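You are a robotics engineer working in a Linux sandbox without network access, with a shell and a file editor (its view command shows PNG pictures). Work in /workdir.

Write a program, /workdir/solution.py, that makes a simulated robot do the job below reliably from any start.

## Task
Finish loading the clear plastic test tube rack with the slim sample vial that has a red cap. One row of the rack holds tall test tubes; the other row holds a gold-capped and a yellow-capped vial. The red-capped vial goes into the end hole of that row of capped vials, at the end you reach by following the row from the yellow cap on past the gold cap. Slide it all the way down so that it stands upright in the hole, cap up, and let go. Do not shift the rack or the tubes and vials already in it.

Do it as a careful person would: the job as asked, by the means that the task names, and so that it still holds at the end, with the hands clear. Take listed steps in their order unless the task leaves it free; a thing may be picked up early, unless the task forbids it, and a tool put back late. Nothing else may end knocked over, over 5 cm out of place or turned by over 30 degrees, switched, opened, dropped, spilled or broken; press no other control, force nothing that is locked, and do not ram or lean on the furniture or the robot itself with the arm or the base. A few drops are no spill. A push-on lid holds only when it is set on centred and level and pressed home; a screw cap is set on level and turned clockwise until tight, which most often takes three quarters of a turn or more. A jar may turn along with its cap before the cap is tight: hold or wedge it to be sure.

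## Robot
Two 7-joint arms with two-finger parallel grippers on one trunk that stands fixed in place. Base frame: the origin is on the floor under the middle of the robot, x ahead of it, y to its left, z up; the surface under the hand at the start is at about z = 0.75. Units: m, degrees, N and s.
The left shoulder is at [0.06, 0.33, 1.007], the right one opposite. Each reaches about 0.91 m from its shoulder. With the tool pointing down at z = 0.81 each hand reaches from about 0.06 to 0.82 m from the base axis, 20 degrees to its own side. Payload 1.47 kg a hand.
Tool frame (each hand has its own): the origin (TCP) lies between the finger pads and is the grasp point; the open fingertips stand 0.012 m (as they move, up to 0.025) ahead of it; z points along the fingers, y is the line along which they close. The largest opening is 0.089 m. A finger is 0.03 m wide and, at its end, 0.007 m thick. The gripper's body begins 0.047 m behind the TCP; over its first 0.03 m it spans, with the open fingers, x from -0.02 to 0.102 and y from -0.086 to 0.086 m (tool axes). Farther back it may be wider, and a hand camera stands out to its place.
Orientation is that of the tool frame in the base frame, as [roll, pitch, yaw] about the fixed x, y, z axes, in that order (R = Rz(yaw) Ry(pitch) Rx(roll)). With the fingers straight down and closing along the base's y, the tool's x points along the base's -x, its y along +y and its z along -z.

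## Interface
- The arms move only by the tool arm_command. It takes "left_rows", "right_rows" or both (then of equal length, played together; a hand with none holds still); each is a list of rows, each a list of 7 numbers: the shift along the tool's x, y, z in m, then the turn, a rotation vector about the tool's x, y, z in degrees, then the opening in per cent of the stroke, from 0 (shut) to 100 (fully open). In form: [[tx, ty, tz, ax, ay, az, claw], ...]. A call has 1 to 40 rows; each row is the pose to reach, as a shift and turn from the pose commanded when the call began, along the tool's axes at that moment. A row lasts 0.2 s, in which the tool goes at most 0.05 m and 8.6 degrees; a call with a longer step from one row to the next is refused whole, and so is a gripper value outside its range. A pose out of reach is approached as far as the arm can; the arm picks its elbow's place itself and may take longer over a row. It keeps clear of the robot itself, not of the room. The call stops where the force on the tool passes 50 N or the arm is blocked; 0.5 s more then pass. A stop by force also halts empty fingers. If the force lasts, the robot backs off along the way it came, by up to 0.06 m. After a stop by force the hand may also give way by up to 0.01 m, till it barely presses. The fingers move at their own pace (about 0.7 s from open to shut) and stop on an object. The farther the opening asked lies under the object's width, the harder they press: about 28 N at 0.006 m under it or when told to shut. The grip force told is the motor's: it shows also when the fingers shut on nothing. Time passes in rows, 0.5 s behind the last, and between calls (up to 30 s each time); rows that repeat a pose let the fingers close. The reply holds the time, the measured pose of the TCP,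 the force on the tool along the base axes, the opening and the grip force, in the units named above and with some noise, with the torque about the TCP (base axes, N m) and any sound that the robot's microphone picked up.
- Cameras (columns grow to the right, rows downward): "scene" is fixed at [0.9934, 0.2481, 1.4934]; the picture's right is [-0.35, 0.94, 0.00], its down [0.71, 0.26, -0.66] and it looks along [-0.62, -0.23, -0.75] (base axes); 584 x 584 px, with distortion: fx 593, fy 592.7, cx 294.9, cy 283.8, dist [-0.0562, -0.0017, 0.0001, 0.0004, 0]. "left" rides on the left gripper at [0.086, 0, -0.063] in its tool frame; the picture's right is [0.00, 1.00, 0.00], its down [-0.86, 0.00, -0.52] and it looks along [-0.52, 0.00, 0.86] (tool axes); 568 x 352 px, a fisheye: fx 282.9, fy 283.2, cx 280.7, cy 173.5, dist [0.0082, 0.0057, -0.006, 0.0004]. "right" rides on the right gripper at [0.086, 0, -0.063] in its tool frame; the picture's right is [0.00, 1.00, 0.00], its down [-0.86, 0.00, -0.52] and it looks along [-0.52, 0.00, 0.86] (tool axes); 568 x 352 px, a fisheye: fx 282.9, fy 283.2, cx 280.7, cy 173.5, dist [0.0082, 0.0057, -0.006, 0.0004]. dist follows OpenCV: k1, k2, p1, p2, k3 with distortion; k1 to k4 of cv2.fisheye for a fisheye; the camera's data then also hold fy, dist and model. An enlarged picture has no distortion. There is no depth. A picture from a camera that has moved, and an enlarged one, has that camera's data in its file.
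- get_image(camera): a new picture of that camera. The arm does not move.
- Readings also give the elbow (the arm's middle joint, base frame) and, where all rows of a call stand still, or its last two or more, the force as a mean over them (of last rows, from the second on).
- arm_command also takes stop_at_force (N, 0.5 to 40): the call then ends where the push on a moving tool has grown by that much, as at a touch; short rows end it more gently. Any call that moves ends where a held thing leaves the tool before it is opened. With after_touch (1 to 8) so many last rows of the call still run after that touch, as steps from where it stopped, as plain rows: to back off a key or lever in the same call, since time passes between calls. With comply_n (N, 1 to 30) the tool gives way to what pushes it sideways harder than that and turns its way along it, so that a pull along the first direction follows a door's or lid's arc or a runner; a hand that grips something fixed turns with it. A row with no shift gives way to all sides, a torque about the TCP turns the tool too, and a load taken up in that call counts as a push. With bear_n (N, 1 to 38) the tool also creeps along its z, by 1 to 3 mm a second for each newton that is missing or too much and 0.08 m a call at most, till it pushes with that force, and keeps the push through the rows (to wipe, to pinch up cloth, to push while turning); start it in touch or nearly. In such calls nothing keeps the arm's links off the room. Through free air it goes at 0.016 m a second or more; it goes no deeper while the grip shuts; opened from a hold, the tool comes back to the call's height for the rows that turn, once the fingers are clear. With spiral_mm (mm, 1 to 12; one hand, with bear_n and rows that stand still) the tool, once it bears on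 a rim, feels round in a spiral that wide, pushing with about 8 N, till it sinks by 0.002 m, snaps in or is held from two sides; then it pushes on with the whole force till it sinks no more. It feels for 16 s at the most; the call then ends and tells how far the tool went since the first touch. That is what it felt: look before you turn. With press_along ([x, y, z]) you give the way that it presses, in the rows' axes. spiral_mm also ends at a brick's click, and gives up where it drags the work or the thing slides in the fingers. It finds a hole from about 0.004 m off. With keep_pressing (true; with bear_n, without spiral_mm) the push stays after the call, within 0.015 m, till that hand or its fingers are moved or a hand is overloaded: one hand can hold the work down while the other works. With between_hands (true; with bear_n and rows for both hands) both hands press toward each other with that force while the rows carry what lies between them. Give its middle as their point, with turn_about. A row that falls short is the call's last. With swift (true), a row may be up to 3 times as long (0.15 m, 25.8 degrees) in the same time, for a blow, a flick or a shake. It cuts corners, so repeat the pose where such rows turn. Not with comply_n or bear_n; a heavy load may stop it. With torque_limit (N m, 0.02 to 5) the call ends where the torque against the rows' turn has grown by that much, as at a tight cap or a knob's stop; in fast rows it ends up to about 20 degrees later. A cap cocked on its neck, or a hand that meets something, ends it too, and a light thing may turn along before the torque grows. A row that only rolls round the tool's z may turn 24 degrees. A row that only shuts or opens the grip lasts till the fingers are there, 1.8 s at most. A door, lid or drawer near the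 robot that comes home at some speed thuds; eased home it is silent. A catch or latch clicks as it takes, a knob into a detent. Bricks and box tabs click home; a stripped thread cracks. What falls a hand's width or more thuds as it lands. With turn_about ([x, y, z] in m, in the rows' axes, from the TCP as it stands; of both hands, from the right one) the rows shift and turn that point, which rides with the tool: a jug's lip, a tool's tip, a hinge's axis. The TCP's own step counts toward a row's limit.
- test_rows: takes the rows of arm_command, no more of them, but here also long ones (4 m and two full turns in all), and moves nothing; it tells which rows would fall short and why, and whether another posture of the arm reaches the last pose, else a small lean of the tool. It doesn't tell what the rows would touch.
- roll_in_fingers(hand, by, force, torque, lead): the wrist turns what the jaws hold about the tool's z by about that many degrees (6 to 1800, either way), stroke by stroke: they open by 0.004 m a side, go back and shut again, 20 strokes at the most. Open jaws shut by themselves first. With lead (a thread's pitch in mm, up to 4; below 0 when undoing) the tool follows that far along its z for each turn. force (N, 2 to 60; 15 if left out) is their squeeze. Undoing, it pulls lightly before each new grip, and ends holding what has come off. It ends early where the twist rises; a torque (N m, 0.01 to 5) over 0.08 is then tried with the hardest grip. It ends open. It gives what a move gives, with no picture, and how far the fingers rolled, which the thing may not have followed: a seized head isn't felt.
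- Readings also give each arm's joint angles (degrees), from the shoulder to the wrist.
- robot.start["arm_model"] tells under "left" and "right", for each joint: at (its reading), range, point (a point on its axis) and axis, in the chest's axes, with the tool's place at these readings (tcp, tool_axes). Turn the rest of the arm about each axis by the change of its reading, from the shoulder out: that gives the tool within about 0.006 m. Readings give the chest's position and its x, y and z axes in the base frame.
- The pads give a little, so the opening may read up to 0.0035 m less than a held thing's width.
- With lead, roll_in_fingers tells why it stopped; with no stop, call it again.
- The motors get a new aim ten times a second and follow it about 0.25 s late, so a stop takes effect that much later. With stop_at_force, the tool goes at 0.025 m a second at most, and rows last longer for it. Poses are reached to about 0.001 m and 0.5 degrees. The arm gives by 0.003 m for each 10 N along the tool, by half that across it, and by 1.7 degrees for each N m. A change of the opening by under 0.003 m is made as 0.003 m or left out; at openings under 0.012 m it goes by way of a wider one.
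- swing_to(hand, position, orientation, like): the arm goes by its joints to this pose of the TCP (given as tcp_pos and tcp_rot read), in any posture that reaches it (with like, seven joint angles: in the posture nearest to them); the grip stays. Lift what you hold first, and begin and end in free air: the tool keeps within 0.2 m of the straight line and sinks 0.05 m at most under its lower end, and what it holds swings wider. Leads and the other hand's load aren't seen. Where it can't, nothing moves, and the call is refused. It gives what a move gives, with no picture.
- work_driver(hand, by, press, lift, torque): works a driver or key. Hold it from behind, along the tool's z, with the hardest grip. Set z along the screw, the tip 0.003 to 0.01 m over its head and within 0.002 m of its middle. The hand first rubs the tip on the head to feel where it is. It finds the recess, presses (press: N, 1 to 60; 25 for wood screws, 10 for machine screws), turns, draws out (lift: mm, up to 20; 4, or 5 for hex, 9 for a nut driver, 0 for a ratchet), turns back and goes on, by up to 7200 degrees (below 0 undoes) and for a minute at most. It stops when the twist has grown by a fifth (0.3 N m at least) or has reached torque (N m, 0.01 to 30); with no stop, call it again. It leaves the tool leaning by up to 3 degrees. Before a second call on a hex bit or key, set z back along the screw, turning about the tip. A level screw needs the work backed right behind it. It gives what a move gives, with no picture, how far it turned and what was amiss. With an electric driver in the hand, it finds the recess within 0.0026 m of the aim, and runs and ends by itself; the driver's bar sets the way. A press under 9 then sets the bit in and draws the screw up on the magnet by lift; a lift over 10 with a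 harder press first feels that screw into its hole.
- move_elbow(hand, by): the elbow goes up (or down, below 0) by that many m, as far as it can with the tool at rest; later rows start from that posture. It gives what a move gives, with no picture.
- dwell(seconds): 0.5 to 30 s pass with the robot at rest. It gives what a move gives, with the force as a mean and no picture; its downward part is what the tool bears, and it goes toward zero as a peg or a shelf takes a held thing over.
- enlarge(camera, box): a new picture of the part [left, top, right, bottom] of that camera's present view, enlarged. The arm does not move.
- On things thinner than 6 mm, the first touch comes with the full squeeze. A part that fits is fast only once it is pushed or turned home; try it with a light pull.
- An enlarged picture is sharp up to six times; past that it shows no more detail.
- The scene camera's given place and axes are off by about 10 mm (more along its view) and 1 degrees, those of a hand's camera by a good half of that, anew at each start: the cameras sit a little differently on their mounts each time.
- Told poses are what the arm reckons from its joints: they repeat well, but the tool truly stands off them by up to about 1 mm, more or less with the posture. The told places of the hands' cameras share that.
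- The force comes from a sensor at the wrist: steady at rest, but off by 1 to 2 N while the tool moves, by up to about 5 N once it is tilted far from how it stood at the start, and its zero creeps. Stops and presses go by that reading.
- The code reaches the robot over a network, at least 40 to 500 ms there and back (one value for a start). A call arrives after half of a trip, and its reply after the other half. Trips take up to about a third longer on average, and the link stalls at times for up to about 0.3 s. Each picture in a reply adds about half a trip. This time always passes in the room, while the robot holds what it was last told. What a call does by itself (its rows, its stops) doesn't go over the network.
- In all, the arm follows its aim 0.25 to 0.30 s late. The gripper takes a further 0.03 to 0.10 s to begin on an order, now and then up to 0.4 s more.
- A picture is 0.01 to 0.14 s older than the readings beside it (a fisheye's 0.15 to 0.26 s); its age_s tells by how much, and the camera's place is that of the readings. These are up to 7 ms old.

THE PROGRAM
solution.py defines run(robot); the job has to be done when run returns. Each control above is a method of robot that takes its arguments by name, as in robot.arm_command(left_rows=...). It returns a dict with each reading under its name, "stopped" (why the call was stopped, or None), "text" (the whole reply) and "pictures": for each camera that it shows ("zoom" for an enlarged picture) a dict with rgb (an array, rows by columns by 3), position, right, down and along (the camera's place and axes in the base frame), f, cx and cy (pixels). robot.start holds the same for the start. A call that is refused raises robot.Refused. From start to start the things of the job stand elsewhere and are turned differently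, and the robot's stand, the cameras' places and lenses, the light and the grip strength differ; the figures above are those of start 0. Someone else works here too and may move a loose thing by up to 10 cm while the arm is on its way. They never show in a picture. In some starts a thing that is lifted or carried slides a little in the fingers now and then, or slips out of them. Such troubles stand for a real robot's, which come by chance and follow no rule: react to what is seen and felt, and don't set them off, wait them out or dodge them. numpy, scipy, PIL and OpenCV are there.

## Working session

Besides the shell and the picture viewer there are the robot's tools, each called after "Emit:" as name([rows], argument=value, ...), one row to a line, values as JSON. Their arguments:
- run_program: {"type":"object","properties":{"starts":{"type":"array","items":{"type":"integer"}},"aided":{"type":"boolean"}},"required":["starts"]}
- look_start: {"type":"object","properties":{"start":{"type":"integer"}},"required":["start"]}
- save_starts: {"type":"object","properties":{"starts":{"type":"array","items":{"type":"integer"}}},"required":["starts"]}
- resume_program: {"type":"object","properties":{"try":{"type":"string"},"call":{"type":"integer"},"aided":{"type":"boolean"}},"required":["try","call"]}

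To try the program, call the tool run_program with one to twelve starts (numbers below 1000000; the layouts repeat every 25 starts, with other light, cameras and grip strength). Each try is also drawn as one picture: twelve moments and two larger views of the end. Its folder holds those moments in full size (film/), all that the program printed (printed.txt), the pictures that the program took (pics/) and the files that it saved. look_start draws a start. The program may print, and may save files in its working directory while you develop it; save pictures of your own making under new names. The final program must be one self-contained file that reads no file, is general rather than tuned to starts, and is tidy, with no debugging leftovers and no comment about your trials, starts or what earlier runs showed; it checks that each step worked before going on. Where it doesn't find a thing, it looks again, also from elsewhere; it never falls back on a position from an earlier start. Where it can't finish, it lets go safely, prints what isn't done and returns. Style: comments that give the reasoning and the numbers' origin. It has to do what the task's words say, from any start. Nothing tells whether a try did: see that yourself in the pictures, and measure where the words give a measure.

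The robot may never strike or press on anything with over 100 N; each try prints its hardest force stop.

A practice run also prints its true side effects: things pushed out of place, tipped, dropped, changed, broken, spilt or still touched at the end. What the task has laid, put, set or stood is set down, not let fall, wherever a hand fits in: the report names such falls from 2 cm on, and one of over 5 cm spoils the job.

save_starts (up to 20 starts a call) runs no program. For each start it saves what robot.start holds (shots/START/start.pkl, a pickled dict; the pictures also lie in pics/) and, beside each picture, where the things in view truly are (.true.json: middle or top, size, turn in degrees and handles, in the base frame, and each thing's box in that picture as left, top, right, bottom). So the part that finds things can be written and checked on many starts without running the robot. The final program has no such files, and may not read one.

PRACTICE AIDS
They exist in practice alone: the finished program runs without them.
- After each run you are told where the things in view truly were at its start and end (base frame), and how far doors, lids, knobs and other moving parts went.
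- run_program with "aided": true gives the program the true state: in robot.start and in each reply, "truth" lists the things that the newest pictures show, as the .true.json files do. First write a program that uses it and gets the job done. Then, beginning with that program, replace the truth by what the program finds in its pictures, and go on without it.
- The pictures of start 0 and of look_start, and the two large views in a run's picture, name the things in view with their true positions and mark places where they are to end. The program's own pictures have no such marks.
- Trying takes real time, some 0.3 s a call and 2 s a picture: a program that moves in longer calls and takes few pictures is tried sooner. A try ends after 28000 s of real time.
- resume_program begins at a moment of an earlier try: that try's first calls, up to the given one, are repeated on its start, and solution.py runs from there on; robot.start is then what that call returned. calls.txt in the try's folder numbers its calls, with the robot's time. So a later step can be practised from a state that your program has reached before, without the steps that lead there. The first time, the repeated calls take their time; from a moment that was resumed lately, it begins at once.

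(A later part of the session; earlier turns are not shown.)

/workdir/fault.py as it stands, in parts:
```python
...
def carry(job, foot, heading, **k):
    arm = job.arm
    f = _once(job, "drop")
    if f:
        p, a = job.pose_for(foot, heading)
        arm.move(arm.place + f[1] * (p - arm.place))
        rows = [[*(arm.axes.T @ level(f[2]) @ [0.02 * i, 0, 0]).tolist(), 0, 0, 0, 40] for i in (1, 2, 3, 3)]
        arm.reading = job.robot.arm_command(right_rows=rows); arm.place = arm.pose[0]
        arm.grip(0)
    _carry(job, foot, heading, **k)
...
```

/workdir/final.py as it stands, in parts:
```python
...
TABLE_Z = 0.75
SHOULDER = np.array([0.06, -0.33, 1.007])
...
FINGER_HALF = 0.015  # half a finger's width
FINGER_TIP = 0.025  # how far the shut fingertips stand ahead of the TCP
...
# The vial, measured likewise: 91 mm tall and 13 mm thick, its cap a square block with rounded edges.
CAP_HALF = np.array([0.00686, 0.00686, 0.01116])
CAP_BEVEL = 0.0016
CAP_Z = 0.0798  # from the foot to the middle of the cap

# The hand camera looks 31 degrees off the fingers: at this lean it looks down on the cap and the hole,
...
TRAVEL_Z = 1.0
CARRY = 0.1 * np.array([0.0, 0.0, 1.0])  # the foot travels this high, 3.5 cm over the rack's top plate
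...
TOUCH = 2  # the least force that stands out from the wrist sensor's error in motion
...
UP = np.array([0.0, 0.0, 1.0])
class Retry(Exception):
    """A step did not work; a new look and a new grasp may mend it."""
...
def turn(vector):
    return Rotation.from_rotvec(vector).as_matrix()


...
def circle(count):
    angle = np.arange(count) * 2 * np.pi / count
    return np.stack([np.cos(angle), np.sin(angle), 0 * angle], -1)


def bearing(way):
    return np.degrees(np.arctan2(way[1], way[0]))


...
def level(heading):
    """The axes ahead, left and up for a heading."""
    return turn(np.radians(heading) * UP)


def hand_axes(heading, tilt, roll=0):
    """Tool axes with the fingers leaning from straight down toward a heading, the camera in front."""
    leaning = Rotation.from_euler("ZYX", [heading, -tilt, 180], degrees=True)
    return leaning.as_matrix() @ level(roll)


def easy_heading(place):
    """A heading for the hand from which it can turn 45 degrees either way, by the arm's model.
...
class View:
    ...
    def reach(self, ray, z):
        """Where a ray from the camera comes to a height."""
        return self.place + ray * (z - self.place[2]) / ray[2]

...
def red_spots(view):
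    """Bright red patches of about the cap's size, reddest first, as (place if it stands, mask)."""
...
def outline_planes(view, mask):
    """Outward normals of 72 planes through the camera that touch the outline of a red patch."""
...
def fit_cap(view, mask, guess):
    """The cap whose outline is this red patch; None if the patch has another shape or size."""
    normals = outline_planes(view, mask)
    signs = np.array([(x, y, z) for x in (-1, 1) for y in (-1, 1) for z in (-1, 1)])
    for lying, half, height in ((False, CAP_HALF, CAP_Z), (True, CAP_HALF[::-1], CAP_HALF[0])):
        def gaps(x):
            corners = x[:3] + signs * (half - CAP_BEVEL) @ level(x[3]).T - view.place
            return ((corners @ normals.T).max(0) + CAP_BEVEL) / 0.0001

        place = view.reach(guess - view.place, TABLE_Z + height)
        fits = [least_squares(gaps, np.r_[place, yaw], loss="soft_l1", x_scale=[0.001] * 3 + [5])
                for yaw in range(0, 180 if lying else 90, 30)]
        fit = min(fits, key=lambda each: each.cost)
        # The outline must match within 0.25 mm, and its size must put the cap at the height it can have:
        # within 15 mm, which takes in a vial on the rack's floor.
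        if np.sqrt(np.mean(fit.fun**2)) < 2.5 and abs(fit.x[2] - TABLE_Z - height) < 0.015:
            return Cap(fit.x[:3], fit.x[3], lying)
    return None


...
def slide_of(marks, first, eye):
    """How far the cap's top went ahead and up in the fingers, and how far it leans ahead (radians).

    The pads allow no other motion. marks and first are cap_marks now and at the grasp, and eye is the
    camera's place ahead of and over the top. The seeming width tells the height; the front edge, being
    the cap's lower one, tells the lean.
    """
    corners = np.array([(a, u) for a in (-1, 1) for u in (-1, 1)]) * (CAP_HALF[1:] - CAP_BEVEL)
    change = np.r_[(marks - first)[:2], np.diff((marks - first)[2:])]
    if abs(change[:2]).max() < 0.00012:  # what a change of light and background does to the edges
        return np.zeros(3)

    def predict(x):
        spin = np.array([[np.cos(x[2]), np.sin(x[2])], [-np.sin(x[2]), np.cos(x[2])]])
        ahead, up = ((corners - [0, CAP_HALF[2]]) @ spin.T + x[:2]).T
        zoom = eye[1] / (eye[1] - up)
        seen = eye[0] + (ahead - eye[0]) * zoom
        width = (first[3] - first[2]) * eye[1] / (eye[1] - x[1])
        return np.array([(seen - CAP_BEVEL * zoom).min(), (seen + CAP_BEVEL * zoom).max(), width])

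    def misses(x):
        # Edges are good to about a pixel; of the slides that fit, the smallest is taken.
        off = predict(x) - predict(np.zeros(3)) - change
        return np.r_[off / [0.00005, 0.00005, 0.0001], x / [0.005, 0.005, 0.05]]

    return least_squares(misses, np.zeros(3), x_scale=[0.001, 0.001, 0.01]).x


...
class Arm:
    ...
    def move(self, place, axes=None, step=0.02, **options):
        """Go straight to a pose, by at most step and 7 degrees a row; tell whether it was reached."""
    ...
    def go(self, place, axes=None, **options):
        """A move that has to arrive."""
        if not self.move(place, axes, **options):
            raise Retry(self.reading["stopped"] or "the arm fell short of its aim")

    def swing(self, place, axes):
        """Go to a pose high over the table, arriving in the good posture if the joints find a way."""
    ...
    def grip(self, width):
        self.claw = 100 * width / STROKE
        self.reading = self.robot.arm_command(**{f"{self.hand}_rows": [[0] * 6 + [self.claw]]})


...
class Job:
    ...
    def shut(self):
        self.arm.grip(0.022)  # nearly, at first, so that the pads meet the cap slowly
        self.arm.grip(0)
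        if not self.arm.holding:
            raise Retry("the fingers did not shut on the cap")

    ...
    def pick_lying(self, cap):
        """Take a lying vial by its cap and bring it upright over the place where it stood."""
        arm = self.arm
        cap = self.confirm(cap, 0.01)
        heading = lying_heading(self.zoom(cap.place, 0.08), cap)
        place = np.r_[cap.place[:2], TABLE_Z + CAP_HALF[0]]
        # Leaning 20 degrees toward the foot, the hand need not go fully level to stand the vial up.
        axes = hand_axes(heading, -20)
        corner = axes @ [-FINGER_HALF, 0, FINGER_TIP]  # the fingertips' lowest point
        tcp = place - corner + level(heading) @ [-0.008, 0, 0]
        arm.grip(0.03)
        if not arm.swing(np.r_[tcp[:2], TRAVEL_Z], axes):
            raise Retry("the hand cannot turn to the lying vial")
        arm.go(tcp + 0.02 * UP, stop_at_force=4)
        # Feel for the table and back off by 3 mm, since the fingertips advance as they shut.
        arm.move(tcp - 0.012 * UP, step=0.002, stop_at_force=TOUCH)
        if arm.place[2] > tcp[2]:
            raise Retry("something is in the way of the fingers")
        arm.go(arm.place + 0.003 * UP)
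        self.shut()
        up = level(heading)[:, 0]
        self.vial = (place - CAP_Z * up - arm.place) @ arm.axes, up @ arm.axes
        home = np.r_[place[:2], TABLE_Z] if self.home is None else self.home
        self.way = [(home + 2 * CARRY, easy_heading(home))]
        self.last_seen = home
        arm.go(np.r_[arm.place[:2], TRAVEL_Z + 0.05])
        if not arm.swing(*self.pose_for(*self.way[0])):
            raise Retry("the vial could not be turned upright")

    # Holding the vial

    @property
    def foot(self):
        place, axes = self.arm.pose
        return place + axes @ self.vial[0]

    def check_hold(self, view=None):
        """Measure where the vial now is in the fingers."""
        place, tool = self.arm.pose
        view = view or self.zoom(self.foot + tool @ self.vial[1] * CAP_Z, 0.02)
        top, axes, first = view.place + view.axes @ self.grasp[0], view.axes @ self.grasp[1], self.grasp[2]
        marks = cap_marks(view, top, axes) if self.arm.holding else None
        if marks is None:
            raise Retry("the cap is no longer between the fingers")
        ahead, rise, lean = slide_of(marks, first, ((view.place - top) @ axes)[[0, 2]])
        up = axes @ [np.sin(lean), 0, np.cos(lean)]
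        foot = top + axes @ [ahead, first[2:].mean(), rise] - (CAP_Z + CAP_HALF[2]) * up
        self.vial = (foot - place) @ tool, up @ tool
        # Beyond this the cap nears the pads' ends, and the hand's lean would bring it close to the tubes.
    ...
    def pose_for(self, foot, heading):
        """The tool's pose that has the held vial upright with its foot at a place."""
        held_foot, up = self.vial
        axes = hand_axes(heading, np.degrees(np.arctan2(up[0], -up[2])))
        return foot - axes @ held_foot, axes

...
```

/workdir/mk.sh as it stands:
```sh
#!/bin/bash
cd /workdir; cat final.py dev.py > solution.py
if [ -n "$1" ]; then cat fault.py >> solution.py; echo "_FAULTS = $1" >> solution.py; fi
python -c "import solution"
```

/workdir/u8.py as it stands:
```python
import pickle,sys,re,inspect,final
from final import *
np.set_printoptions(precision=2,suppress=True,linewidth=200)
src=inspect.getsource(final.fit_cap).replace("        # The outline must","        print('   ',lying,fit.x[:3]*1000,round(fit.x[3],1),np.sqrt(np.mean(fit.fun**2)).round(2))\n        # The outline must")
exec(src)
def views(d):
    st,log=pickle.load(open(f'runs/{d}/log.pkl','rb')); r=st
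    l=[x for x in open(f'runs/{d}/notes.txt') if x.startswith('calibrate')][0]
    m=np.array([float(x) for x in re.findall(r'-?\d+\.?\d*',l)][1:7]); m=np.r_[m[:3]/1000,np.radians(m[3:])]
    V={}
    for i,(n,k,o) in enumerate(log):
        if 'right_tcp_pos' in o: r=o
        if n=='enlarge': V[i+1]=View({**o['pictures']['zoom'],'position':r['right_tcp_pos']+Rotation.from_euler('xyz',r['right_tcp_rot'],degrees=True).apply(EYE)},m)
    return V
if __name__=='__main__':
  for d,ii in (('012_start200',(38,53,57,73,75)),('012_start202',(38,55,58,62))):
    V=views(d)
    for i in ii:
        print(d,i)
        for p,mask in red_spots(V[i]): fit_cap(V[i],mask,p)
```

View /workdir/pics/m1.png

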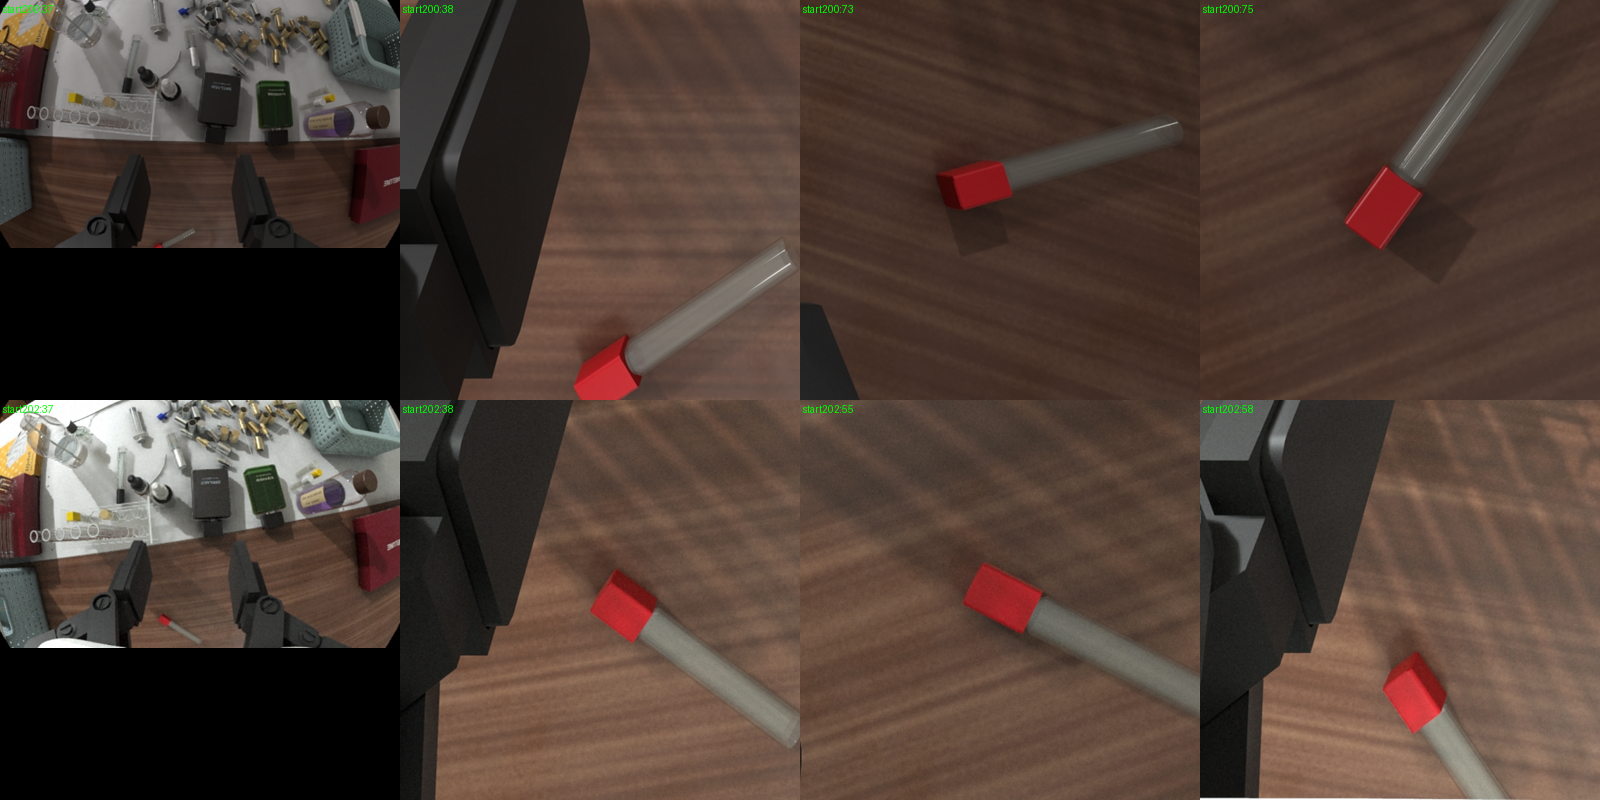

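```bash
cd /workdir && cat > u9.py <<'E'
from u8 import *
import glob
signs = np.array([(x, y, z) for x in (-1, 1) for y in (-1, 1) for z in (-1, 1)])
for d,ii,yaw in (('012_start200',(53,57,73,75),124),('012_start202',(38,55,58,62),45)):
    V=views(d)
    for i in ii:
        v=V[i]; p,mask=red_spots(v)[0]; N=outline_planes(v,mask)
        def gaps(x):
            c=np.r_[x[:2],.7569]+signs*(np.array([x[3],x[4],x[4]])-x[5])@level(x[2]).T-v.place
            return ((c@N.T).max(0)+x[5])/1e-4
        f=least_squares(gaps,np.r_[v.reach(p-v.place,.757)[:2],yaw,.01,.0068,.0015],x_scale=[.001,.001,5,.001,.001,.001],loss='soft_l1')
        print(d,i,f.x[:2]*1000,f.x[2].round(1),f.x[3:]*1000,np.sqrt(np.mean(f.fun**2)).round(2))
for d in sorted(glob.glob('runs/011_*'))[:5]:
    V=views(d[5:]); out=[]
    for i in (13,16,18,20):
        v=V[i]; p,mask=red_spots(v)[0]; N=outline_planes(v,mask); cap=final.fit_cap(v,mask,p)
        def gaps(x):
            c=np.r_[x[:2],.841-x[3]]+signs*(np.array([x[4],x[4],x[3]])-x[5])@level(x[2]).T-v.place
            return ((c@N.T).max(0)+x[5])/1e-4
        f=least_squares(gaps,np.r_[cap.place[:2],cap.yaw,.01,.0068,.0015],x_scale=[.001,.001,5,.001,.001,.001],loss='soft_l1')
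        out.append(f.x[3:]*1000)
    print(d,*out)
E
python u9.py; grep -h -A12 '"square sample cap"' shots/0/pics/000_right.true.json | tr -d ' \n' | cut -c1-500
```

```text
012_start200 53 [513.61  27.93] 123.8 [10.08  6.84  1.1 ] 1.28
012_start200 57 [513.92  28.95] 123.5 [9.88 7.   1.23] 1.22
012_start200 73 [513.87  28.66] 124.1 [10.28  6.91  1.37] 0.74
012_start200 75 [513.38  28.43] 123.2 [9.9  6.95 1.26] 1.48
012_start202 38 [529.62  41.29] 45.4 [10.08  6.65  0.96] 0.5
012_start202 55 [528.64  41.85] 44.9 [10.16  6.58  0.96] 0.93
012_start202 58 [530.45  42.8 ] 45.6 [10.26  6.72  1.35] 0.58
012_start202 62 [529.12  41.22] 45.2 [10.06  6.56  0.69] 0.79
runs/011_start1014 [10.92  6.81  1.64] [9.76 6.84 1.62] [10.45  6.76  1.48] [10.82  6.79  1.63]
runs/011_start102 [11.15  6.83  1.68] [11.16  6.84  1.67] [11.19  6.85  1.64] [11.12  6.83  1.6 ]
runs/011_start107 [11.35  6.9   1.6 ] [11.34  6.9   1.66] [11.22  6.89  1.61] [11.11  6.88  1.57]
runs/011_start108 [9.44 6.92 1.59] [11.18  6.9   1.62] [11.38  6.89  1.63] [11.26  6.86  1.53]
runs/011_start110 [10.09  6.86  1.52] [11.21  6.92  1.71] [11.24  6.9   1.64] [11.36  6.9   1.65]
{"time_s":0.0,"things":[{"name":"red-cappedsamplevial","centre":[0.569,-0.051,0.789],"size":[0.013,0.013,0.079],"yaw":-73.0,"tilt":0,"foot_top_z":[0.75,0.829],"box":[331,192,345,218]},{"name":"frontleftrackhole","top":[0.774,0.04,0.757],"size":[0.017,0.017],"yaw":86.0},{"name":"squaresamplecap","centre":[0.569,-0.051,0.831],"size":[0.014,0.014,0.02],"yaw":-73.0,"tilt":0,"foot_top_z":[0.821,0.841],"box":[337,216,350,232]},{"name":"testtube","centre":[0.753,0.167,0.832],"size":[0.015,0.015,0.15],"
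```

```bash
cd /workdir && cat > u9.py <<'E'
from u8 import *
import glob
signs = np.array([(x, y, z) for x in (-1, 1) for y in (-1, 1) for z in (-1, 1)])
D=[]
for d,ii,yaw in (('012_start200',(53,57,73,75),124),('012_start202',(38,55,58,62),45)):
    V=views(d)
    for i in ii:
        v=V[i]; p,mask=red_spots(v)[0]; D.append((v,outline_planes(v,mask),True,np.r_[v.reach(p-v.place,.757),yaw],.7569))
for d in sorted(glob.glob('runs/011_*'))[:5]:
    V=views(d[5:])
    for i in (13,16,18,20):
        v=V[i]; p,mask=red_spots(v)[0]; cap=final.fit_cap(v,mask,p); D.append((v,outline_planes(v,mask),False,np.r_[cap.place,cap.yaw],.831))
def gaps(x,v,N,lying,half,bev):
    if lying: half,bev=half[::-1],bev[::-1]
    n=N@level(x[3])
    return (N@(x[:3]-v.place)+abs(n)@(half-bev)+np.linalg.norm(n*bev,axis=1))/1e-4
def res(s,show=False):
    half=np.array([s[0],s[0],s[1]])/1000; bev=np.array([s[2],s[2],s[3]])/1000; out=[]
    for v,N,ly,x0,z in D:
        f=least_squares(gaps,x0,args=(v,N,ly,half,bev),x_scale=[.001]*3+[5],loss='soft_l1')
        out+=[f.fun,[(f.x[2]-z)/0.0004]]
        if show: print(int(ly),round((f.x[2]-z)*1000,1),round(np.sqrt(np.mean(f.fun**2)),1),end=' | ')
    return np.concatenate(out)
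f=least_squares(res,[6.86,10.1,1.6,0.5],loss='soft_l1',diff_step=1e-2); print(f.x); res(f.x,True)
E
python u9.py
```

```text
[ 6.81 10.17  1.61  0.85]
1 1.1 1.3 | 1 -1.7 1.5 | 1 3.5 0.7 | 1 -2.2 1.6 | 1 -0.2 0.6 | 1 -2.5 1.4 | 1 -1.2 1.0 | 1 -0.5 1.1 | 0 -1.2 0.3 | 0 -0.9 0.4 | 0 -1.5 0.3 | 0 -1.3 0.5 | 0 -0.3 0.6 | 0 0.1 0.5 | 0 0.3 0.3 | 0 0.0 0.4 | 0 3.3 0.4 | 0 1.9 0.3 | 0 1.2 0.2 | 0 0.6 0.3 | 0 2.5 0.5 | 0 2.3 0.3 | 0 1.1 0.3 | 0 0.7 0.3 | 0 1.1 0.5 | 0 2.2 0.4 | 0 1.2 0.3 | 0 0.7 0.4 | 
```

```bash
cd /workdir && python - <<'E'
s=open('final.py').read()
def rep(a,b):
    global s
    assert s.count(a)==1,(s.count(a),a)
    s=s.replace(a,b)
rep('''CAP_HALF = np.array([0.00686, 0.00686, 0.01116])
CAP_BEVEL = 0.0016
CAP_Z = 0.0798  # from the foot to the middle of the cap
''','''CAP_HALF = np.array([0.0068, 0.0068, 0.0102])
CAP_ROUND = np.array([0.0016, 0.0016, 0.00085])  # how far the rounding reaches in along each axis
CAP_Z = 0.081  # from the foot to the middle of the cap
''')
rep('''    signs = np.array([(x, y, z) for x in (-1, 1) for y in (-1, 1) for z in (-1, 1)])
    for lying, half, height in ((False, CAP_HALF, CAP_Z), (True, CAP_HALF[::-1], CAP_HALF[0])):
        def gaps(x):
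            corners = x[:3] + signs * (half - CAP_BEVEL) @ level(x[3]).T - view.place
            return ((corners @ normals.T).max(0) + CAP_BEVEL) / 0.0001

''','''    for lying, order, height in ((False, [0, 1, 2], CAP_Z), (True, [2, 1, 0], CAP_HALF[0])):
        def gaps(x):
            """How far the block stands out beyond each plane, in tenths of a mm."""
            ways = (normals @ level(x[3]))[:, order]
            extent = abs(ways) @ (CAP_HALF - CAP_ROUND) + np.linalg.norm(ways * CAP_ROUND, axis=1)
            return (normals @ (x[:3] - view.place) + extent) / 0.0001

''')
rep("The outline must match within 0.25 mm,","The outline must match within 0.3 mm,")
rep("np.sqrt(np.mean(fit.fun**2)) < 2.5","np.sqrt(np.mean(fit.fun**2)) < 3")
rep('''    corners = np.array([(a, u) for a in (-1, 1) for u in (-1, 1)]) * (CAP_HALF[1:] - CAP_BEVEL)
    change''','''    change''')
rep('''        return np.zeros(3)

    def predict(x):
        spin = np.array([[np.cos(x[2]), np.sin(x[2])], [-np.sin(x[2]), np.cos(x[2])]])
        ahead, up = ((corners - [0, CAP_HALF[2]]) @ spin.T + x[:2]).T
        zoom = eye[1] / (eye[1] - up)
        seen = eye[0] + (ahead - eye[0]) * zoom
        width = (first[3] - first[2]) * eye[1] / (eye[1] - x[1])
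        return np.array([(seen - CAP_BEVEL * zoom).min(), (seen + CAP_BEVEL * zoom).max(), width])
''','''        return np.zeros(3)
    ways = circle(72)[:, :2]
    side_view = np.sign(ways) * (CAP_HALF - CAP_ROUND)[1:] + ways * CAP_ROUND[1:] - [0, CAP_HALF[2]]

    def predict(x):
        ahead, up = (side_view @ turn(x[2] * UP)[:2, :2] + x[:2]).T
        seen = eye[0] + (ahead - eye[0]) * eye[1] / (eye[1] - up)
        return np.array([seen.min(), seen.max(), (first[3] - first[2]) * eye[1] / (eye[1] - x[1])])
''')
open('final.py','w').write(s)
E
./mk.sh '[("drop",0.5,200),("drop",0.5,90),("drop",0.3,300)]'
```

```text
(no output)
```

Emit:
run_program(starts=[200,202,204,205], aided=true)

```text
start 200: the program ran to its end; ended at 103 s after 68 calls; force stops 0; side effects: none; picture: runs/013_start200/film.png
truly, at the start (base frame, m): red-capped sample vial middle [0.569, -0.051, 0.789], turned -73.0 degrees; front left rack hole top [0.774, 0.04, 0.757], turned 86.0 degrees; square sample cap middle [0.569, -0.051, 0.831], turned -73.0 degrees; test tube middle [0.752, 0.142, 0.832], turned 90.0 degrees; test tube middle [0.75, 0.117, 0.832], turned 90.0 degrees; test tube middle [0.753, 0.167, 0.832], turned 90.0 degrees; test tube middle [0.748, 0.092, 0.832], turned 90.0 degrees; test tube middle [0.746, 0.067, 0.832], turned 90.0 degrees; square sample cap middle [0.781, 0.14, 0.842], turned 86.0 degrees; wide sample cap middle [0.777, 0.09, 0.82], turned 90.0 degrees; test tube rack middle [0.763, 0.104, 0.786], turned 86.0 degrees; yellow-capped sample vial middle [0.781, 0.14, 0.798], turned 86.0 degrees; toner cap middle [0.751, -0.264, 0.918], turned 178.0 degrees; gold-capped sample vial middle [0.777, 0.09, 0.787], turned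 90.0 degrees; white wiping cloth middle [0.625, 0.42, 0.754], its own corners [[0.688, 0.364, 0.754], [0.67, 0.492, 0.754], [0.561, 0.477, 0.754], [0.579, 0.348, 0.755]], 100% lying open; large storage basket middle [0.626, 0.482, 0.83], turned 89.0 degrees
truly, at the end (base frame, m): red-capped sample vial middle [0.773, 0.04, 0.796], turned -45.0 degrees; front left rack hole top [0.774, 0.04, 0.757], turned 86.0 degrees; square sample cap middle [0.773, 0.04, 0.838], turned -45.0 degrees; test tube middle [0.746, 0.067, 0.832], turned 90.0 degrees; dropper cap middle [0.797, 0.0, 0.806], turned 125.0 degrees; test tube middle [0.748, 0.092, 0.832], turned 90.0 degrees; dropper cap middle [0.816, 0.035, 0.804], turned 120.0 degrees; wide sample cap middle [0.777, 0.09, 0.82], turned 90.0 degrees; test tube middle [0.75, 0.117, 0.832], turned 90.0 degrees; square sample cap middle [0.781, 0.14, 0.842], turned 86.0 degrees; test tube middle [0.752, 0.142, 0.832], turned 90.0 degrees; test tube middle [0.753, 0.167, 0.832], turned 90.0 degrees; dropper bottle middle [0.797, 0.0, 0.785], turned 125.0 degrees; gold-capped sample vial middle [0.777, 0.09, 0.787], turned 90.0 degrees; dropper bottle middle [0.816, 0.035, 0.783], turned 120.0 degrees; test tube rack middle [0.763, 0.104, 0.786], turned 86.0 degrees
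FAULT ('drop', 0.5, 200)
Beginning again: the cap is no longer between the fingers.
Done: the red-capped vial stands in the end hole, and the rack is where it was.

start 202: the program ran to its end; ended at 169 s after 116 calls; force stops 0; side effects: none; picture: runs/013_start202/film.png
truly, at the start (base frame, m): red-capped sample vial middle [0.381, -0.04, 0.789], turned 136.0 degrees; front left rack hole top [0.724, 0.04, 0.757], turned 86.0 degrees; square sample cap middle [0.381, -0.04, 0.831], turned 136.0 degrees; toner cap middle [0.701, -0.264, 0.918], turned 178.0 degrees; test tube middle [0.702, 0.142, 0.832], turned 90.0 degrees; test tube middle [0.7, 0.117, 0.832], turned 90.0 degrees; test tube middle [0.703, 0.167, 0.832], turned 90.0 degrees; test tube middle [0.698, 0.092, 0.832], turned 90.0 degrees; test tube middle [0.696, 0.067, 0.832], turned 90.0 degrees; toner bottle middle [0.701, -0.264, 0.835], turned 178.0 degrees; square sample cap middle [0.731, 0.14, 0.842], turned 86.0 degrees
truly, at the end (base frame, m): red-capped sample vial middle [0.534, -0.036, 0.757], turned -39.0 degrees; front left rack hole top [0.724, 0.04, 0.757], turned 86.0 degrees; test tube middle [0.696, 0.067, 0.832], turned 90.0 degrees; test tube middle [0.698, 0.092, 0.832], turned 90.0 degrees; test tube middle [0.7, 0.117, 0.832], turned 90.0 degrees; square sample cap middle [0.56, -0.003, 0.757], turned -39.0 degrees; dropper cap middle [0.746, -0.001, 0.806], turned 125.0 degrees; wide sample cap middle [0.727, 0.09, 0.82], turned 90.0 degrees; test tube middle [0.702, 0.142, 0.832], turned 90.0 degrees; square sample cap middle [0.731, 0.14, 0.842], turned 86.0 degrees; test tube middle [0.703, 0.167, 0.832], turned 90.0 degrees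; dropper cap middle [0.766, 0.034, 0.804], turned 120.0 degrees; flacon cap middle [0.683, -0.071, 0.764], turned 84.0 degrees; test tube rack middle [0.713, 0.104, 0.786], turned 86.0 degrees; gold-capped sample vial middle [0.727, 0.09, 0.787], turned 90.0 degrees; dropper bottle middle [0.746, -0.001, 0.785], turned 125.0 degrees
FAULT ('drop', 0.3, 300)
Beginning again: the cap is no longer between the fingers.
Beginning again: the hand cannot turn to the lying vial.
Beginning again: the hand cannot turn to the lying vial.
Beginning again: the hand cannot turn to the lying vial.
Beginning again: the hand cannot turn to the lying vial.
Beginning again: the hand cannot turn to the lying vial.
Beginning again: the hand cannot turn to the lying vial.
Beginning again: the hand cannot turn to the lying vial.
Beginning again: the hand cannot turn to the lying vial.
Beginning again: the hand cannot turn to the lying vial.
Not done: the red-capped vial is not in its hole; 10 attempts were not enough.

start 204: the program ran to its end; ended at 100 s after 71 calls; force stops 0; side effects: none; picture: runs/013_start204/film.png
truly, at the start (base frame, m): red-capped sample vial middle [0.388, 0.031, 0.789], turned -49.0 degrees; front left rack hole top [0.724, 0.09, 0.757], turned 86.0 degrees; square sample cap middle [0.388, 0.031, 0.831], turned -49.0 degrees; toner cap middle [0.701, -0.214, 0.918], turned 178.0 degrees; toner bottle middle [0.701, -0.214, 0.835], turned 178.0 degrees; flacon cap middle [0.679, -0.129, 0.764], turned 93.0 degrees; sample cap middle [0.733, -0.189, 0.815], turned 90.0 degrees; flacon cap middle [0.683, -0.021, 0.764], turned 84.0 degrees; sample cap middle [0.741, -0.211, 0.814], turned 90.0 degrees; test tube middle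 [0.696, 0.117, 0.832], turned 90.0 degrees; wide sample cap middle [0.757, -0.21, 0.813], turned 90.0 degrees; white-capped sample tube middle [0.733, -0.189, 0.781], turned 90.0 degrees; dropper cap middle [0.746, 0.049, 0.806], turned 125.0 degrees; green perfume flacon middle [0.731, -0.126, 0.764], turned 93.0 degrees; test tube middle [0.698, 0.142, 0.832], turned 90.0 degrees; yellow-capped sample tube middle [0.741, -0.211, 0.781], turned 90.0 degrees
truly, at the end (base frame, m): red-capped sample vial middle [0.724, 0.09, 0.796], turned 45.0 degrees; front left rack hole top [0.724, 0.09, 0.757], turned 86.0 degrees; square sample cap middle [0.724, 0.09, 0.838], turned 45.0 degrees; test tube middle [0.696, 0.117, 0.832], turned 90.0 degrees; dropper cap middle [0.746, 0.049, 0.806], turned 125.0 degrees; test tube middle [0.698, 0.142, 0.832], turned 90.0 degrees; dropper cap middle [0.766, 0.084, 0.804], turned 120.0 degrees; wide sample cap middle [0.727, 0.14, 0.82], turned 90.0 degrees; test tube middle [0.7, 0.167, 0.832], turned 90.0 degrees; square sample cap middle [0.731, 0.19, 0.842], turned 86.0 degrees; test tube middle [0.702, 0.192, 0.832], turned 90.0 degrees; test tube middle [0.703, 0.217, 0.832], turned 90.0 degrees; dropper bottle middle [0.746, 0.049, 0.785], turned 125.0 degrees; gold-capped sample vial middle [0.727, 0.14, 0.787], turned 90.0 degrees; dropper bottle middle [0.766, 0.084, 0.783], turned 120.0 degrees; test tube rack middle [0.714, 0.154, 0.786], turned 86.0 degrees
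FAULT ('drop', 0.5, 90)
Beginning again: the cap is no longer between the fingers.
Done: the red-capped vial stands in the end hole, and the rack is where it was.

start 205: the program ran to its end; ended at 294 s after 143 calls; force stops 0; side effects: none; picture: runs/013_start205/film.png
truly, at the start (base frame, m): red-capped sample vial middle [0.572, -0.046, 0.789], turned 45.0 degrees; front left rack hole top [0.774, -0.01, 0.757], turned 86.0 degrees; square sample cap middle [0.572, -0.046, 0.831], turned 45.0 degrees; toner cap middle [0.751, -0.314, 0.918], turned 178.0 degrees; toner bottle middle [0.751, -0.314, 0.835], turned 178.0 degrees; flacon cap middle [0.729, -0.229, 0.764], turned 93.0 degrees; flacon cap middle [0.733, -0.121, 0.764], turned 84.0 degrees; sample cap middle [0.783, -0.289, 0.815], turned 90.0 degrees
truly, at the end (base frame, m): red-capped sample vial middle [0.668, -0.113, 0.757], turned -164.0 degrees; front left rack hole top [0.774, -0.01, 0.757], turned 86.0 degrees; toner cap middle [0.751, -0.314, 0.918], turned 178.0 degrees; toner bottle middle [0.751, -0.314, 0.835], turned 178.0 degrees; sample cap middle [0.783, -0.289, 0.815], turned 90.0 degrees; flacon cap middle [0.729, -0.229, 0.764], turned 93.0 degrees; square sample cap middle [0.68, -0.153, 0.757], turned -164.0 degrees; spray pump middle [0.772, -0.226, 0.765], turned 93.0 degrees; dropper cap middle [0.797, -0.05, 0.806], turned 125.0 degrees; sample cap middle [0.792, -0.311, 0.814], turned 90.0 degrees; flacon cap middle [0.733, -0.121, 0.764], turned 84.0 degrees; spray pump middle [0.777, -0.126, 0.765], turned 84.0 degrees; wide sample cap middle [0.808, -0.31, 0.813], turned 90.0 degrees; green perfume flacon middle [0.781, -0.226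, 0.764], turned 93.0 degrees; white-capped sample tube middle [0.783, -0.289, 0.781], turned 90.0 degrees; black perfume flacon middle [0.786, -0.127, 0.764], turned 84.0 degrees
truly, parts that move: silver button slides from 0 (shut) to 3 (open) mm: -0 at the start, -0 to -0 on the way, -0 at the end
FAULT ('drop', 0.5, 200)
Beginning again: the cap is no longer between the fingers.
Beginning again: something is in the way of the fingers.
Beginning again: something is in the way of the fingers.
Beginning again: something is in the way of the fingers.
Beginning again: something is in the way of the fingers.
Beginning again: something is in the way of the fingers.
Beginning again: something is in the way of the fingers.
Beginning again: something is in the way of the fingers.
Beginning again: something is in the way of the fingers.
Beginning again: something is in the way of the fingers.
Not done: the red-capped vial is not in its hole; 10 attempts were not enough.
```

```bash
cd /workdir && for s in 202 205; do echo == $s; awk '/lying_heading/{n++} n==1' runs/013_start$s/notes.txt | cut -c1-230 | head -14; done; grep -c lying_heading runs/013_start20[04]/notes.txt; ls runs/013_start205/film
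```

```text
== 202
lying_heading 41 50.596
  #42 arm_c 73.000 [0.5609, -0.0037, 1.0001] [ 38  12   4 105 -41  52  83] [0.0, 0.3, 0.3] 0.030  
  REFUSED swing_to it found no way there; nothing moved
  #43 arm_c 76.800 [0.5692, 0.0061, 0.999] [ 33  58  12  21 -16 116  -8] [0.2, 0.2, 0.1] 0.030  
  #44 arm_c 78.100 [0.5693, 0.0057, 0.9994] [ 33  58  12  21 -16 116  -8] [0.0, 0.2, 0.2] 0.050  
  #45 swing 80.900 [0.5609, -0.0033, 1.0005] [ 39  12   3 105 -40  52  83] [0.2, 0.7, 0.4] 0.050  
fit_cap 47 [561.04  -3.66 757.26] 50.528 True
fit_cap 48 [560.91  -3.79 757.83] 50.521 True
== 205
lying_heading 41 285.991
  #42 arm_c 75.300 [0.6805, -0.1534, 1.0005] [ 10  17  13 100 -42  44  70] [0.0, -1.8, -1.2] 0.030  
  #43 swing 77.200 [0.6841, -0.1672, 0.9997] [-6 42 24 57  4 85 86] [-0.5, 0.0, 0.2] 0.030  
  #44 arm_c 86.300 [0.6841, -0.1666, 0.7951] [-7 50 23 77  3 58 81] [-0.5, 0.1, 0.5] 0.030  
  #45 arm_c 89.400 [0.6844, -0.1675, 0.7781] [-7 52 22 77  3 56 80] [-0.5, -0.1, 1.3] 0.030 stopped in row 11 (right hand): the force on the tool changed by as much as was asked; the 
  #46 arm_c 92.000 [0.6894, -0.1839, 0.8552] [-8 46 22 74  4 66 80] [-0.7, 0.2, 0.9] 0.030  
  #47 arm_c 94.400 [0.689, -0.1841, 0.9991] [-6 42 22 56  5 86 85] [-0.3, -0.2, -0.3] 0.030  
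  #48 arm_c 95.600 [0.6888, -0.1842, 0.9998] [-6 42 22 55  5 86 85] [-0.8, -0.2, 0.4] 0.050  
  #49 swing 97.500 [0.6808, -0.154, 0.9996] [  6  18  18 100 -43  45  72] [0.3, -1.9, -1.0] 0.050  
fit_cap 51 [ 680.3  -153.28  756.19] 105.828 True
fit_cap 52 [ 680.22 -153.3   756.49] 105.886 True
runs/013_start200/notes.txt:0
runs/013_start204/notes.txt:0
00_0s.png
01_21s.png
02_37s.png
03_55s.png
04_72s.png
05_98s.png
06_119s.png
07_144s.png
08_171s.png
09_211s.png
10_250s.png
11_294s.png
```

```bash
cd /workdir && python - <<'E'
s=open('final.py').read()
def rep(a,b):
    global s
    assert s.count(a)==1,(s.count(a),a)
    s=s.replace(a,b)
a=s.index("        # Leaning 20 degrees toward the foot"); b=s.index("    # Holding the vial")
s=s[:a]+'''        up = level(heading)[:, 0]
        # Leaning 20 degrees toward the foot, the hand need not go fully level to stand the vial up. The
        # fingertips' lower corner goes beside the cap's outer half, so that the pads cover most of it.
        axes = hand_axes(heading, -20)
        tcp = place + 0.006 * up - axes @ [FINGER_HALF, 0, FINGER_TIP]
        # High up, the arm reaches farther with the fingers leaning away from the shoulder.
        outward = np.cos(np.radians(heading - bearing(place - SHOULDER)))
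        above = np.r_[tcp[:2], TRAVEL_Z + 0.02], hand_axes(heading, 25 * outward)
        arm.grip(0.03)
        if not arm.swing(*above):
            raise Retry("the hand cannot turn to the lying vial")
        arm.go(tcp + 0.06 * UP, axes)
        # Feel for the table, then back off by what the fingertips advance as they shut.
        arm.go(tcp + 0.005 * UP, stop_at_force=4)
        arm.move(tcp - 0.012 * UP, step=0.001, stop_at_force=TOUCH)
        if arm.place[2] > tcp[2]:
            raise Retry("something is in the way of the fingers")
        arm.go(arm.place + 0.0025 * UP)
        self.shut()
        self.vial = (place - CAP_Z * up - arm.place) @ arm.axes, up @ arm.axes
        arm.go(arm.place + 0.06 * UP)
        home = np.r_[place[:2], TABLE_Z] if self.home is None else self.home
        self.way = [(home + 2 * CARRY, easy_heading(home))]
        arm.go(*above)
        if not arm.swing(*self.pose_for(*self.way[0])):
            raise Retry("the vial could not be turned upright")

'''+s[b:]
open('final.py','w').write(s)
f=open('fault.py').read()
f=f.replace("        arm.move(arm.place + f[1] * (p - arm.place))\n","        arm.move(arm.place + f[1] * (p - arm.place), turn(level(f[2])[:, 1] * 0.3) @ arm.axes)\n")
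f=f.replace("0.02 * i, 0, 0","0.002 * i, 0, 0")
open('fault.py','w').write(f)
E
./mk.sh '[("drop",0.2,200),("drop",0.2,90),("drop",0.2,300),("drop",0.2,0),("drop",0.2,140)]'
```

```text
(no output)
```

Emit:
run_program(starts=[202,204,205,206,207], aided=true)

```text
start 202: the program ran to its end; ended at 160 s after 89 calls; force stops 0; side effects: none; picture: runs/014_start202/film.png
truly, at the start (base frame, m): red-capped sample vial middle [0.381, -0.04, 0.789], turned 136.0 degrees; front left rack hole top [0.724, 0.04, 0.757], turned 86.0 degrees; square sample cap middle [0.381, -0.04, 0.831], turned 136.0 degrees; toner cap middle [0.701, -0.264, 0.918], turned 178.0 degrees; test tube middle [0.702, 0.142, 0.832], turned 90.0 degrees; test tube middle [0.7, 0.117, 0.832], turned 90.0 degrees; test tube middle [0.703, 0.167, 0.832], turned 90.0 degrees; test tube middle [0.698, 0.092, 0.832], turned 90.0 degrees; test tube middle [0.696, 0.067, 0.832], turned 90.0 degrees; toner bottle middle [0.701, -0.264, 0.835], turned 178.0 degrees; square sample cap middle [0.731, 0.14, 0.842], turned 86.0 degrees
truly, at the end (base frame, m): red-capped sample vial middle [0.725, 0.041, 0.796], turned -45.0 degrees; front left rack hole top [0.724, 0.04, 0.757], turned 86.0 degrees; square sample cap middle [0.725, 0.041, 0.838], turned -45.0 degrees; test tube middle [0.696, 0.067, 0.832], turned 90.0 degrees; dropper cap middle [0.746, -0.001, 0.806], turned 125.0 degrees; test tube middle [0.698, 0.092, 0.832], turned 90.0 degrees; dropper cap middle [0.766, 0.034, 0.804], turned 120.0 degrees; wide sample cap middle [0.727, 0.09, 0.82], turned 90.0 degrees; test tube middle [0.7, 0.117, 0.832], turned 90.0 degrees; square sample cap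 middle [0.731, 0.14, 0.842], turned 86.0 degrees; test tube middle [0.702, 0.142, 0.832], turned 90.0 degrees; test tube middle [0.703, 0.167, 0.832], turned 90.0 degrees; dropper bottle middle [0.746, -0.001, 0.785], turned 125.0 degrees; gold-capped sample vial middle [0.727, 0.09, 0.787], turned 90.0 degrees; dropper bottle middle [0.766, 0.034, 0.783], turned 120.0 degrees; test tube rack middle [0.713, 0.104, 0.786], turned 86.0 degrees
FAULT ('drop', 0.2, 300)
Beginning again: the cap is no longer between the fingers.
Beginning again: the arm fell short of its aim.
Done: the red-capped vial stands in the end hole, and the rack is where it was.

start 204: the program ran to its end; ended at 140 s after 91 calls; force stops 0; side effects: none; picture: runs/014_start204/film.png
truly, at the start (base frame, m): red-capped sample vial middle [0.388, 0.031, 0.789], turned -49.0 degrees; front left rack hole top [0.724, 0.09, 0.757], turned 86.0 degrees; square sample cap middle [0.388, 0.031, 0.831], turned -49.0 degrees; toner cap middle [0.701, -0.214, 0.918], turned 178.0 degrees; toner bottle middle [0.701, -0.214, 0.835], turned 178.0 degrees; flacon cap middle [0.679, -0.129, 0.764], turned 93.0 degrees; sample cap middle [0.733, -0.189, 0.815], turned 90.0 degrees; flacon cap middle [0.683, -0.021, 0.764], turned 84.0 degrees; sample cap middle [0.741, -0.211, 0.814], turned 90.0 degrees; test tube middle [0.696, 0.117, 0.832], turned 90.0 degrees; wide sample cap middle [0.757, -0.21, 0.813], turned 90.0 degrees; white-capped sample tube middle [0.733, -0.189, 0.781], turned 90.0 degrees; dropper cap middle [0.746, 0.049, 0.806], turned 125.0 degrees; green perfume flacon middle [0.731, -0.126, 0.764], turned 93.0 degrees; test tube middle [0.698, 0.142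, 0.832], turned 90.0 degrees; yellow-capped sample tube middle [0.741, -0.211, 0.781], turned 90.0 degrees
truly, at the end (base frame, m): red-capped sample vial middle [0.723, 0.091, 0.796], turned 45.0 degrees; front left rack hole top [0.724, 0.09, 0.757], turned 86.0 degrees; square sample cap middle [0.723, 0.091, 0.838], turned 45.0 degrees; test tube middle [0.696, 0.117, 0.832], turned 90.0 degrees; dropper cap middle [0.746, 0.049, 0.806], turned 125.0 degrees; test tube middle [0.698, 0.142, 0.832], turned 90.0 degrees; dropper cap middle [0.766, 0.084, 0.804], turned 120.0 degrees; wide sample cap middle [0.727, 0.14, 0.82], turned 90.0 degrees; test tube middle [0.7, 0.167, 0.832], turned 90.0 degrees; square sample cap middle [0.731, 0.19, 0.842], turned 86.0 degrees; test tube middle [0.702, 0.192, 0.832], turned 90.0 degrees; test tube middle [0.703, 0.217, 0.832], turned 90.0 degrees; dropper bottle middle [0.746, 0.049, 0.785], turned 125.0 degrees; gold-capped sample vial middle [0.727, 0.14, 0.787], turned 90.0 degrees; dropper bottle middle [0.766, 0.084, 0.783], turned 120.0 degrees; test tube rack middle [0.714, 0.154, 0.786], turned 86.0 degrees
FAULT ('drop', 0.2, 300)
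Beginning again: the cap is no longer between the fingers.
Done: the red-capped vial stands in the end hole, and the rack is where it was.

start 205: the program ran to its end; ended at 214 s after 118 calls; force stops 0; side effects: none; picture: runs/014_start205/film.png
truly, at the start (base frame, m): red-capped sample vial middle [0.572, -0.046, 0.789], turned 45.0 degrees; front left rack hole top [0.774, -0.01, 0.757], turned 86.0 degrees; square sample cap middle [0.572, -0.046, 0.831], turned 45.0 degrees; toner cap middle [0.751, -0.314, 0.918], turned 178.0 degrees; toner bottle middle [0.751, -0.314, 0.835], turned 178.0 degrees; flacon cap middle [0.729, -0.229, 0.764], turned 93.0 degrees; flacon cap middle [0.733, -0.121, 0.764], turned 84.0 degrees; sample cap middle [0.783, -0.289, 0.815], turned 90.0 degrees
truly, at the end (base frame, m): red-capped sample vial middle [0.773, -0.01, 0.796], turned 135.0 degrees; front left rack hole top [0.774, -0.01, 0.757], turned 86.0 degrees; square sample cap middle [0.773, -0.01, 0.838], turned 135.0 degrees; test tube middle [0.746, 0.017, 0.832], turned 90.0 degrees; dropper cap middle [0.797, -0.05, 0.806], turned 125.0 degrees; test tube middle [0.748, 0.042, 0.832], turned 90.0 degrees; dropper cap middle [0.816, -0.015, 0.804], turned 120.0 degrees; wide sample cap middle [0.777, 0.04, 0.82], turned 90.0 degrees; test tube middle [0.75, 0.067, 0.832], turned 90.0 degrees; square sample cap middle [0.781, 0.09, 0.842], turned 86.0 degrees; test tube middle [0.752, 0.092, 0.832], turned 90.0 degrees; test tube middle [0.753, 0.117, 0.832], turned 90.0 degrees; dropper bottle middle [0.797, -0.05, 0.785], turned 125.0 degrees; gold-capped sample vial middle [0.777, 0.04, 0.787], turned 90.0 degrees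; dropper bottle middle [0.816, -0.015, 0.783], turned 120.0 degrees; test tube rack middle [0.763, 0.054, 0.786], turned 86.0 degrees
truly, parts that move: silver button slides from 0 (shut) to 3 (open) mm: -0 at the start, -0 to -0 on the way, -0 at the end
FAULT ('drop', 0.2, 0)
Beginning again: the cap is no longer between the fingers.
Done: the red-capped vial stands in the end hole, and the rack is where it was.

start 206: the program ran to its end; ended at 150 s after 95 calls; force stops 0; side effects: none; picture: runs/014_start206/film.png
truly, at the start (base frame, m): red-capped sample vial middle [0.392, 0.038, 0.789], turned 149.0 degrees; front left rack hole top [0.724, 0.09, 0.757], turned 86.0 degrees; square sample cap middle [0.392, 0.038, 0.831], turned 149.0 degrees; toner cap middle [0.701, -0.214, 0.918], turned 178.0 degrees; test tube middle [0.702, 0.192, 0.832], turned 90.0 degrees; test tube middle [0.7, 0.167, 0.832], turned 90.0 degrees; test tube middle [0.703, 0.217, 0.832], turned 90.0 degrees; test tube middle [0.698, 0.142, 0.832], turned 90.0 degrees; test tube middle [0.696, 0.117, 0.832], turned 90.0 degrees; square sample cap middle [0.731, 0.19, 0.842], turned 86.0 degrees; wide sample cap middle [0.727, 0.14, 0.82], turned 90.0 degrees; test tube rack middle [0.713, 0.154, 0.786], turned 86.0 degrees; yellow-capped sample vial middle [0.731, 0.19, 0.798], turned 86.0 degrees; toner bottle middle [0.701, -0.214, 0.835], turned 178.0 degrees; gold-capped sample vial middle [0.727, 0.14, 0.787], turned 90.0 degrees; flacon cap middle [0.679, -0.129, 0.764], turned 93.0 degrees
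truly, at the end (base frame, m): red-capped sample vial middle [0.723, 0.091, 0.796], turned 135.0 degrees; front left rack hole top [0.724, 0.09, 0.757], turned 86.0 degrees; square sample cap middle [0.723, 0.091, 0.838], turned 135.0 degrees; test tube middle [0.696, 0.117, 0.832], turned 90.0 degrees; dropper cap middle [0.746, 0.05, 0.806], turned 125.0 degrees; test tube middle [0.698, 0.142, 0.832], turned 90.0 degrees; dropper cap middle [0.766, 0.085, 0.804], turned 120.0 degrees; wide sample cap middle [0.727, 0.14, 0.82], turned 90.0 degrees; test tube middle [0.7, 0.167, 0.832], turned 90.0 degrees; square sample cap middle [0.731, 0.19, 0.842], turned 86.0 degrees; test tube middle [0.702, 0.192, 0.832], turned 90.0 degrees; test tube middle [0.703, 0.217, 0.832], turned 90.0 degrees; dropper bottle middle [0.746, 0.05, 0.785], turned 125.0 degrees; gold-capped sample vial middle [0.727, 0.14, 0.787], turned 90.0 degrees; dropper bottle middle [0.766, 0.085, 0.783], turned 120.0 degrees; test tube rack middle [0.713, 0.154, 0.786], turned 86.0 degrees
FAULT ('drop', 0.2, 200)
Beginning again: the cap is no longer between the fingers.
Done: the red-capped vial stands in the end hole, and the rack is where it was.

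start 207: the program ran to its end; ended at 121 s after 70 calls; force stops 0; side effects: rack vial red/cap is still touched; picture: runs/014_start207/film.png
truly, at the start (base frame, m): red-capped sample vial middle [0.529, -0.05, 0.789], turned 0.0 degrees; front left rack hole top [0.774, 0.04, 0.757], turned 86.0 degrees; square sample cap middle [0.529, -0.05, 0.831], turned 0.0 degrees; test tube middle [0.75, 0.117, 0.832], turned 90.0 degrees; test tube middle [0.748, 0.092, 0.832], turned 90.0 degrees; test tube middle [0.752, 0.142, 0.832], turned 90.0 degrees; test tube middle [0.746, 0.067, 0.832], turned 90.0 degrees; test tube middle [0.753, 0.167, 0.832], turned 90.0 degrees; square sample cap middle [0.781, 0.14, 0.842], turned 86.0 degrees; wide sample cap middle [0.777, 0.09, 0.82], turned 90.0 degrees; test tube rack middle [0.763, 0.104, 0.786], turned 86.0 degrees; yellow-capped sample vial middle [0.781, 0.14, 0.798], turned 86.0 degrees; gold-capped sample vial middle [0.777, 0.09, 0.787], turned 90.0 degrees; dropper cap middle [0.797, 0.0, 0.806], turned 125.0 degrees; white wiping cloth middle [0.625, 0.42, 0.754], its own corners [[0.688, 0.364, 0.754], [0.67, 0.492, 0.754], [0.561, 0.477, 0.754], [0.579, 0.348, 0.755]], 100% lying open; flacon cap middle [0.733, -0.071, 0.764], turned 84.0 degrees
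truly, at the end (base frame, m): red-capped sample vial middle [0.52, -0.013, 0.988], turned 96.0 degrees; front left rack hole top [0.774, 0.04, 0.757], turned 86.0 degrees; square sample cap middle [0.489, -0.037, 1.003], turned 96.0 degrees; test tube middle [0.746, 0.067, 0.832], turned 90.0 degrees; test tube middle [0.748, 0.092, 0.832], turned 90.0 degrees; test tube middle [0.75, 0.117, 0.832], turned 90.0 degrees; flacon cap middle [0.733, -0.071, 0.764], turned 84.0 degrees; test tube middle [0.752, 0.142, 0.832], turned 90.0 degrees; dropper cap middle [0.797, 0.0, 0.806], turned 125.0 degrees; wide sample cap middle [0.777, 0.09, 0.82], turned 90.0 degrees; toner cap middle [0.751, -0.264, 0.918], turned 178.0 degrees; test tube middle [0.753, 0.167, 0.832], turned 90.0 degrees; square sample cap middle [0.781, 0.14, 0.842], turned 86.0 degrees; flacon cap middle [0.729, -0.179, 0.764], turned 93.0 degrees; test tube rack middle [0.763, 0.104, 0.786], turned 86.0 degrees; dropper cap middle [0.816, 0.035, 0.804], turned 120.0 degrees
FAULT ('drop', 0.2, 200)
Beginning again: the cap is no longer between the fingers.
Beginning again: the vial could not be turned upright.
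Beginning again: the arm fell short of its aim.
Beginning again: the arm fell short of its aim.
Beginning again: the arm fell short of its aim.
Beginning again: the arm fell short of its aim.
Beginning again: the arm fell short of its aim.
Beginning again: the arm fell short of its aim.
Beginning again: the arm fell short of its aim.
Beginning again: the arm fell short of its aim.
Not done: the red-capped vial is not in its hole; 10 attempts were not enough.
The hand is not clear and keeps what it holds: the arm fell short of its aim.
```

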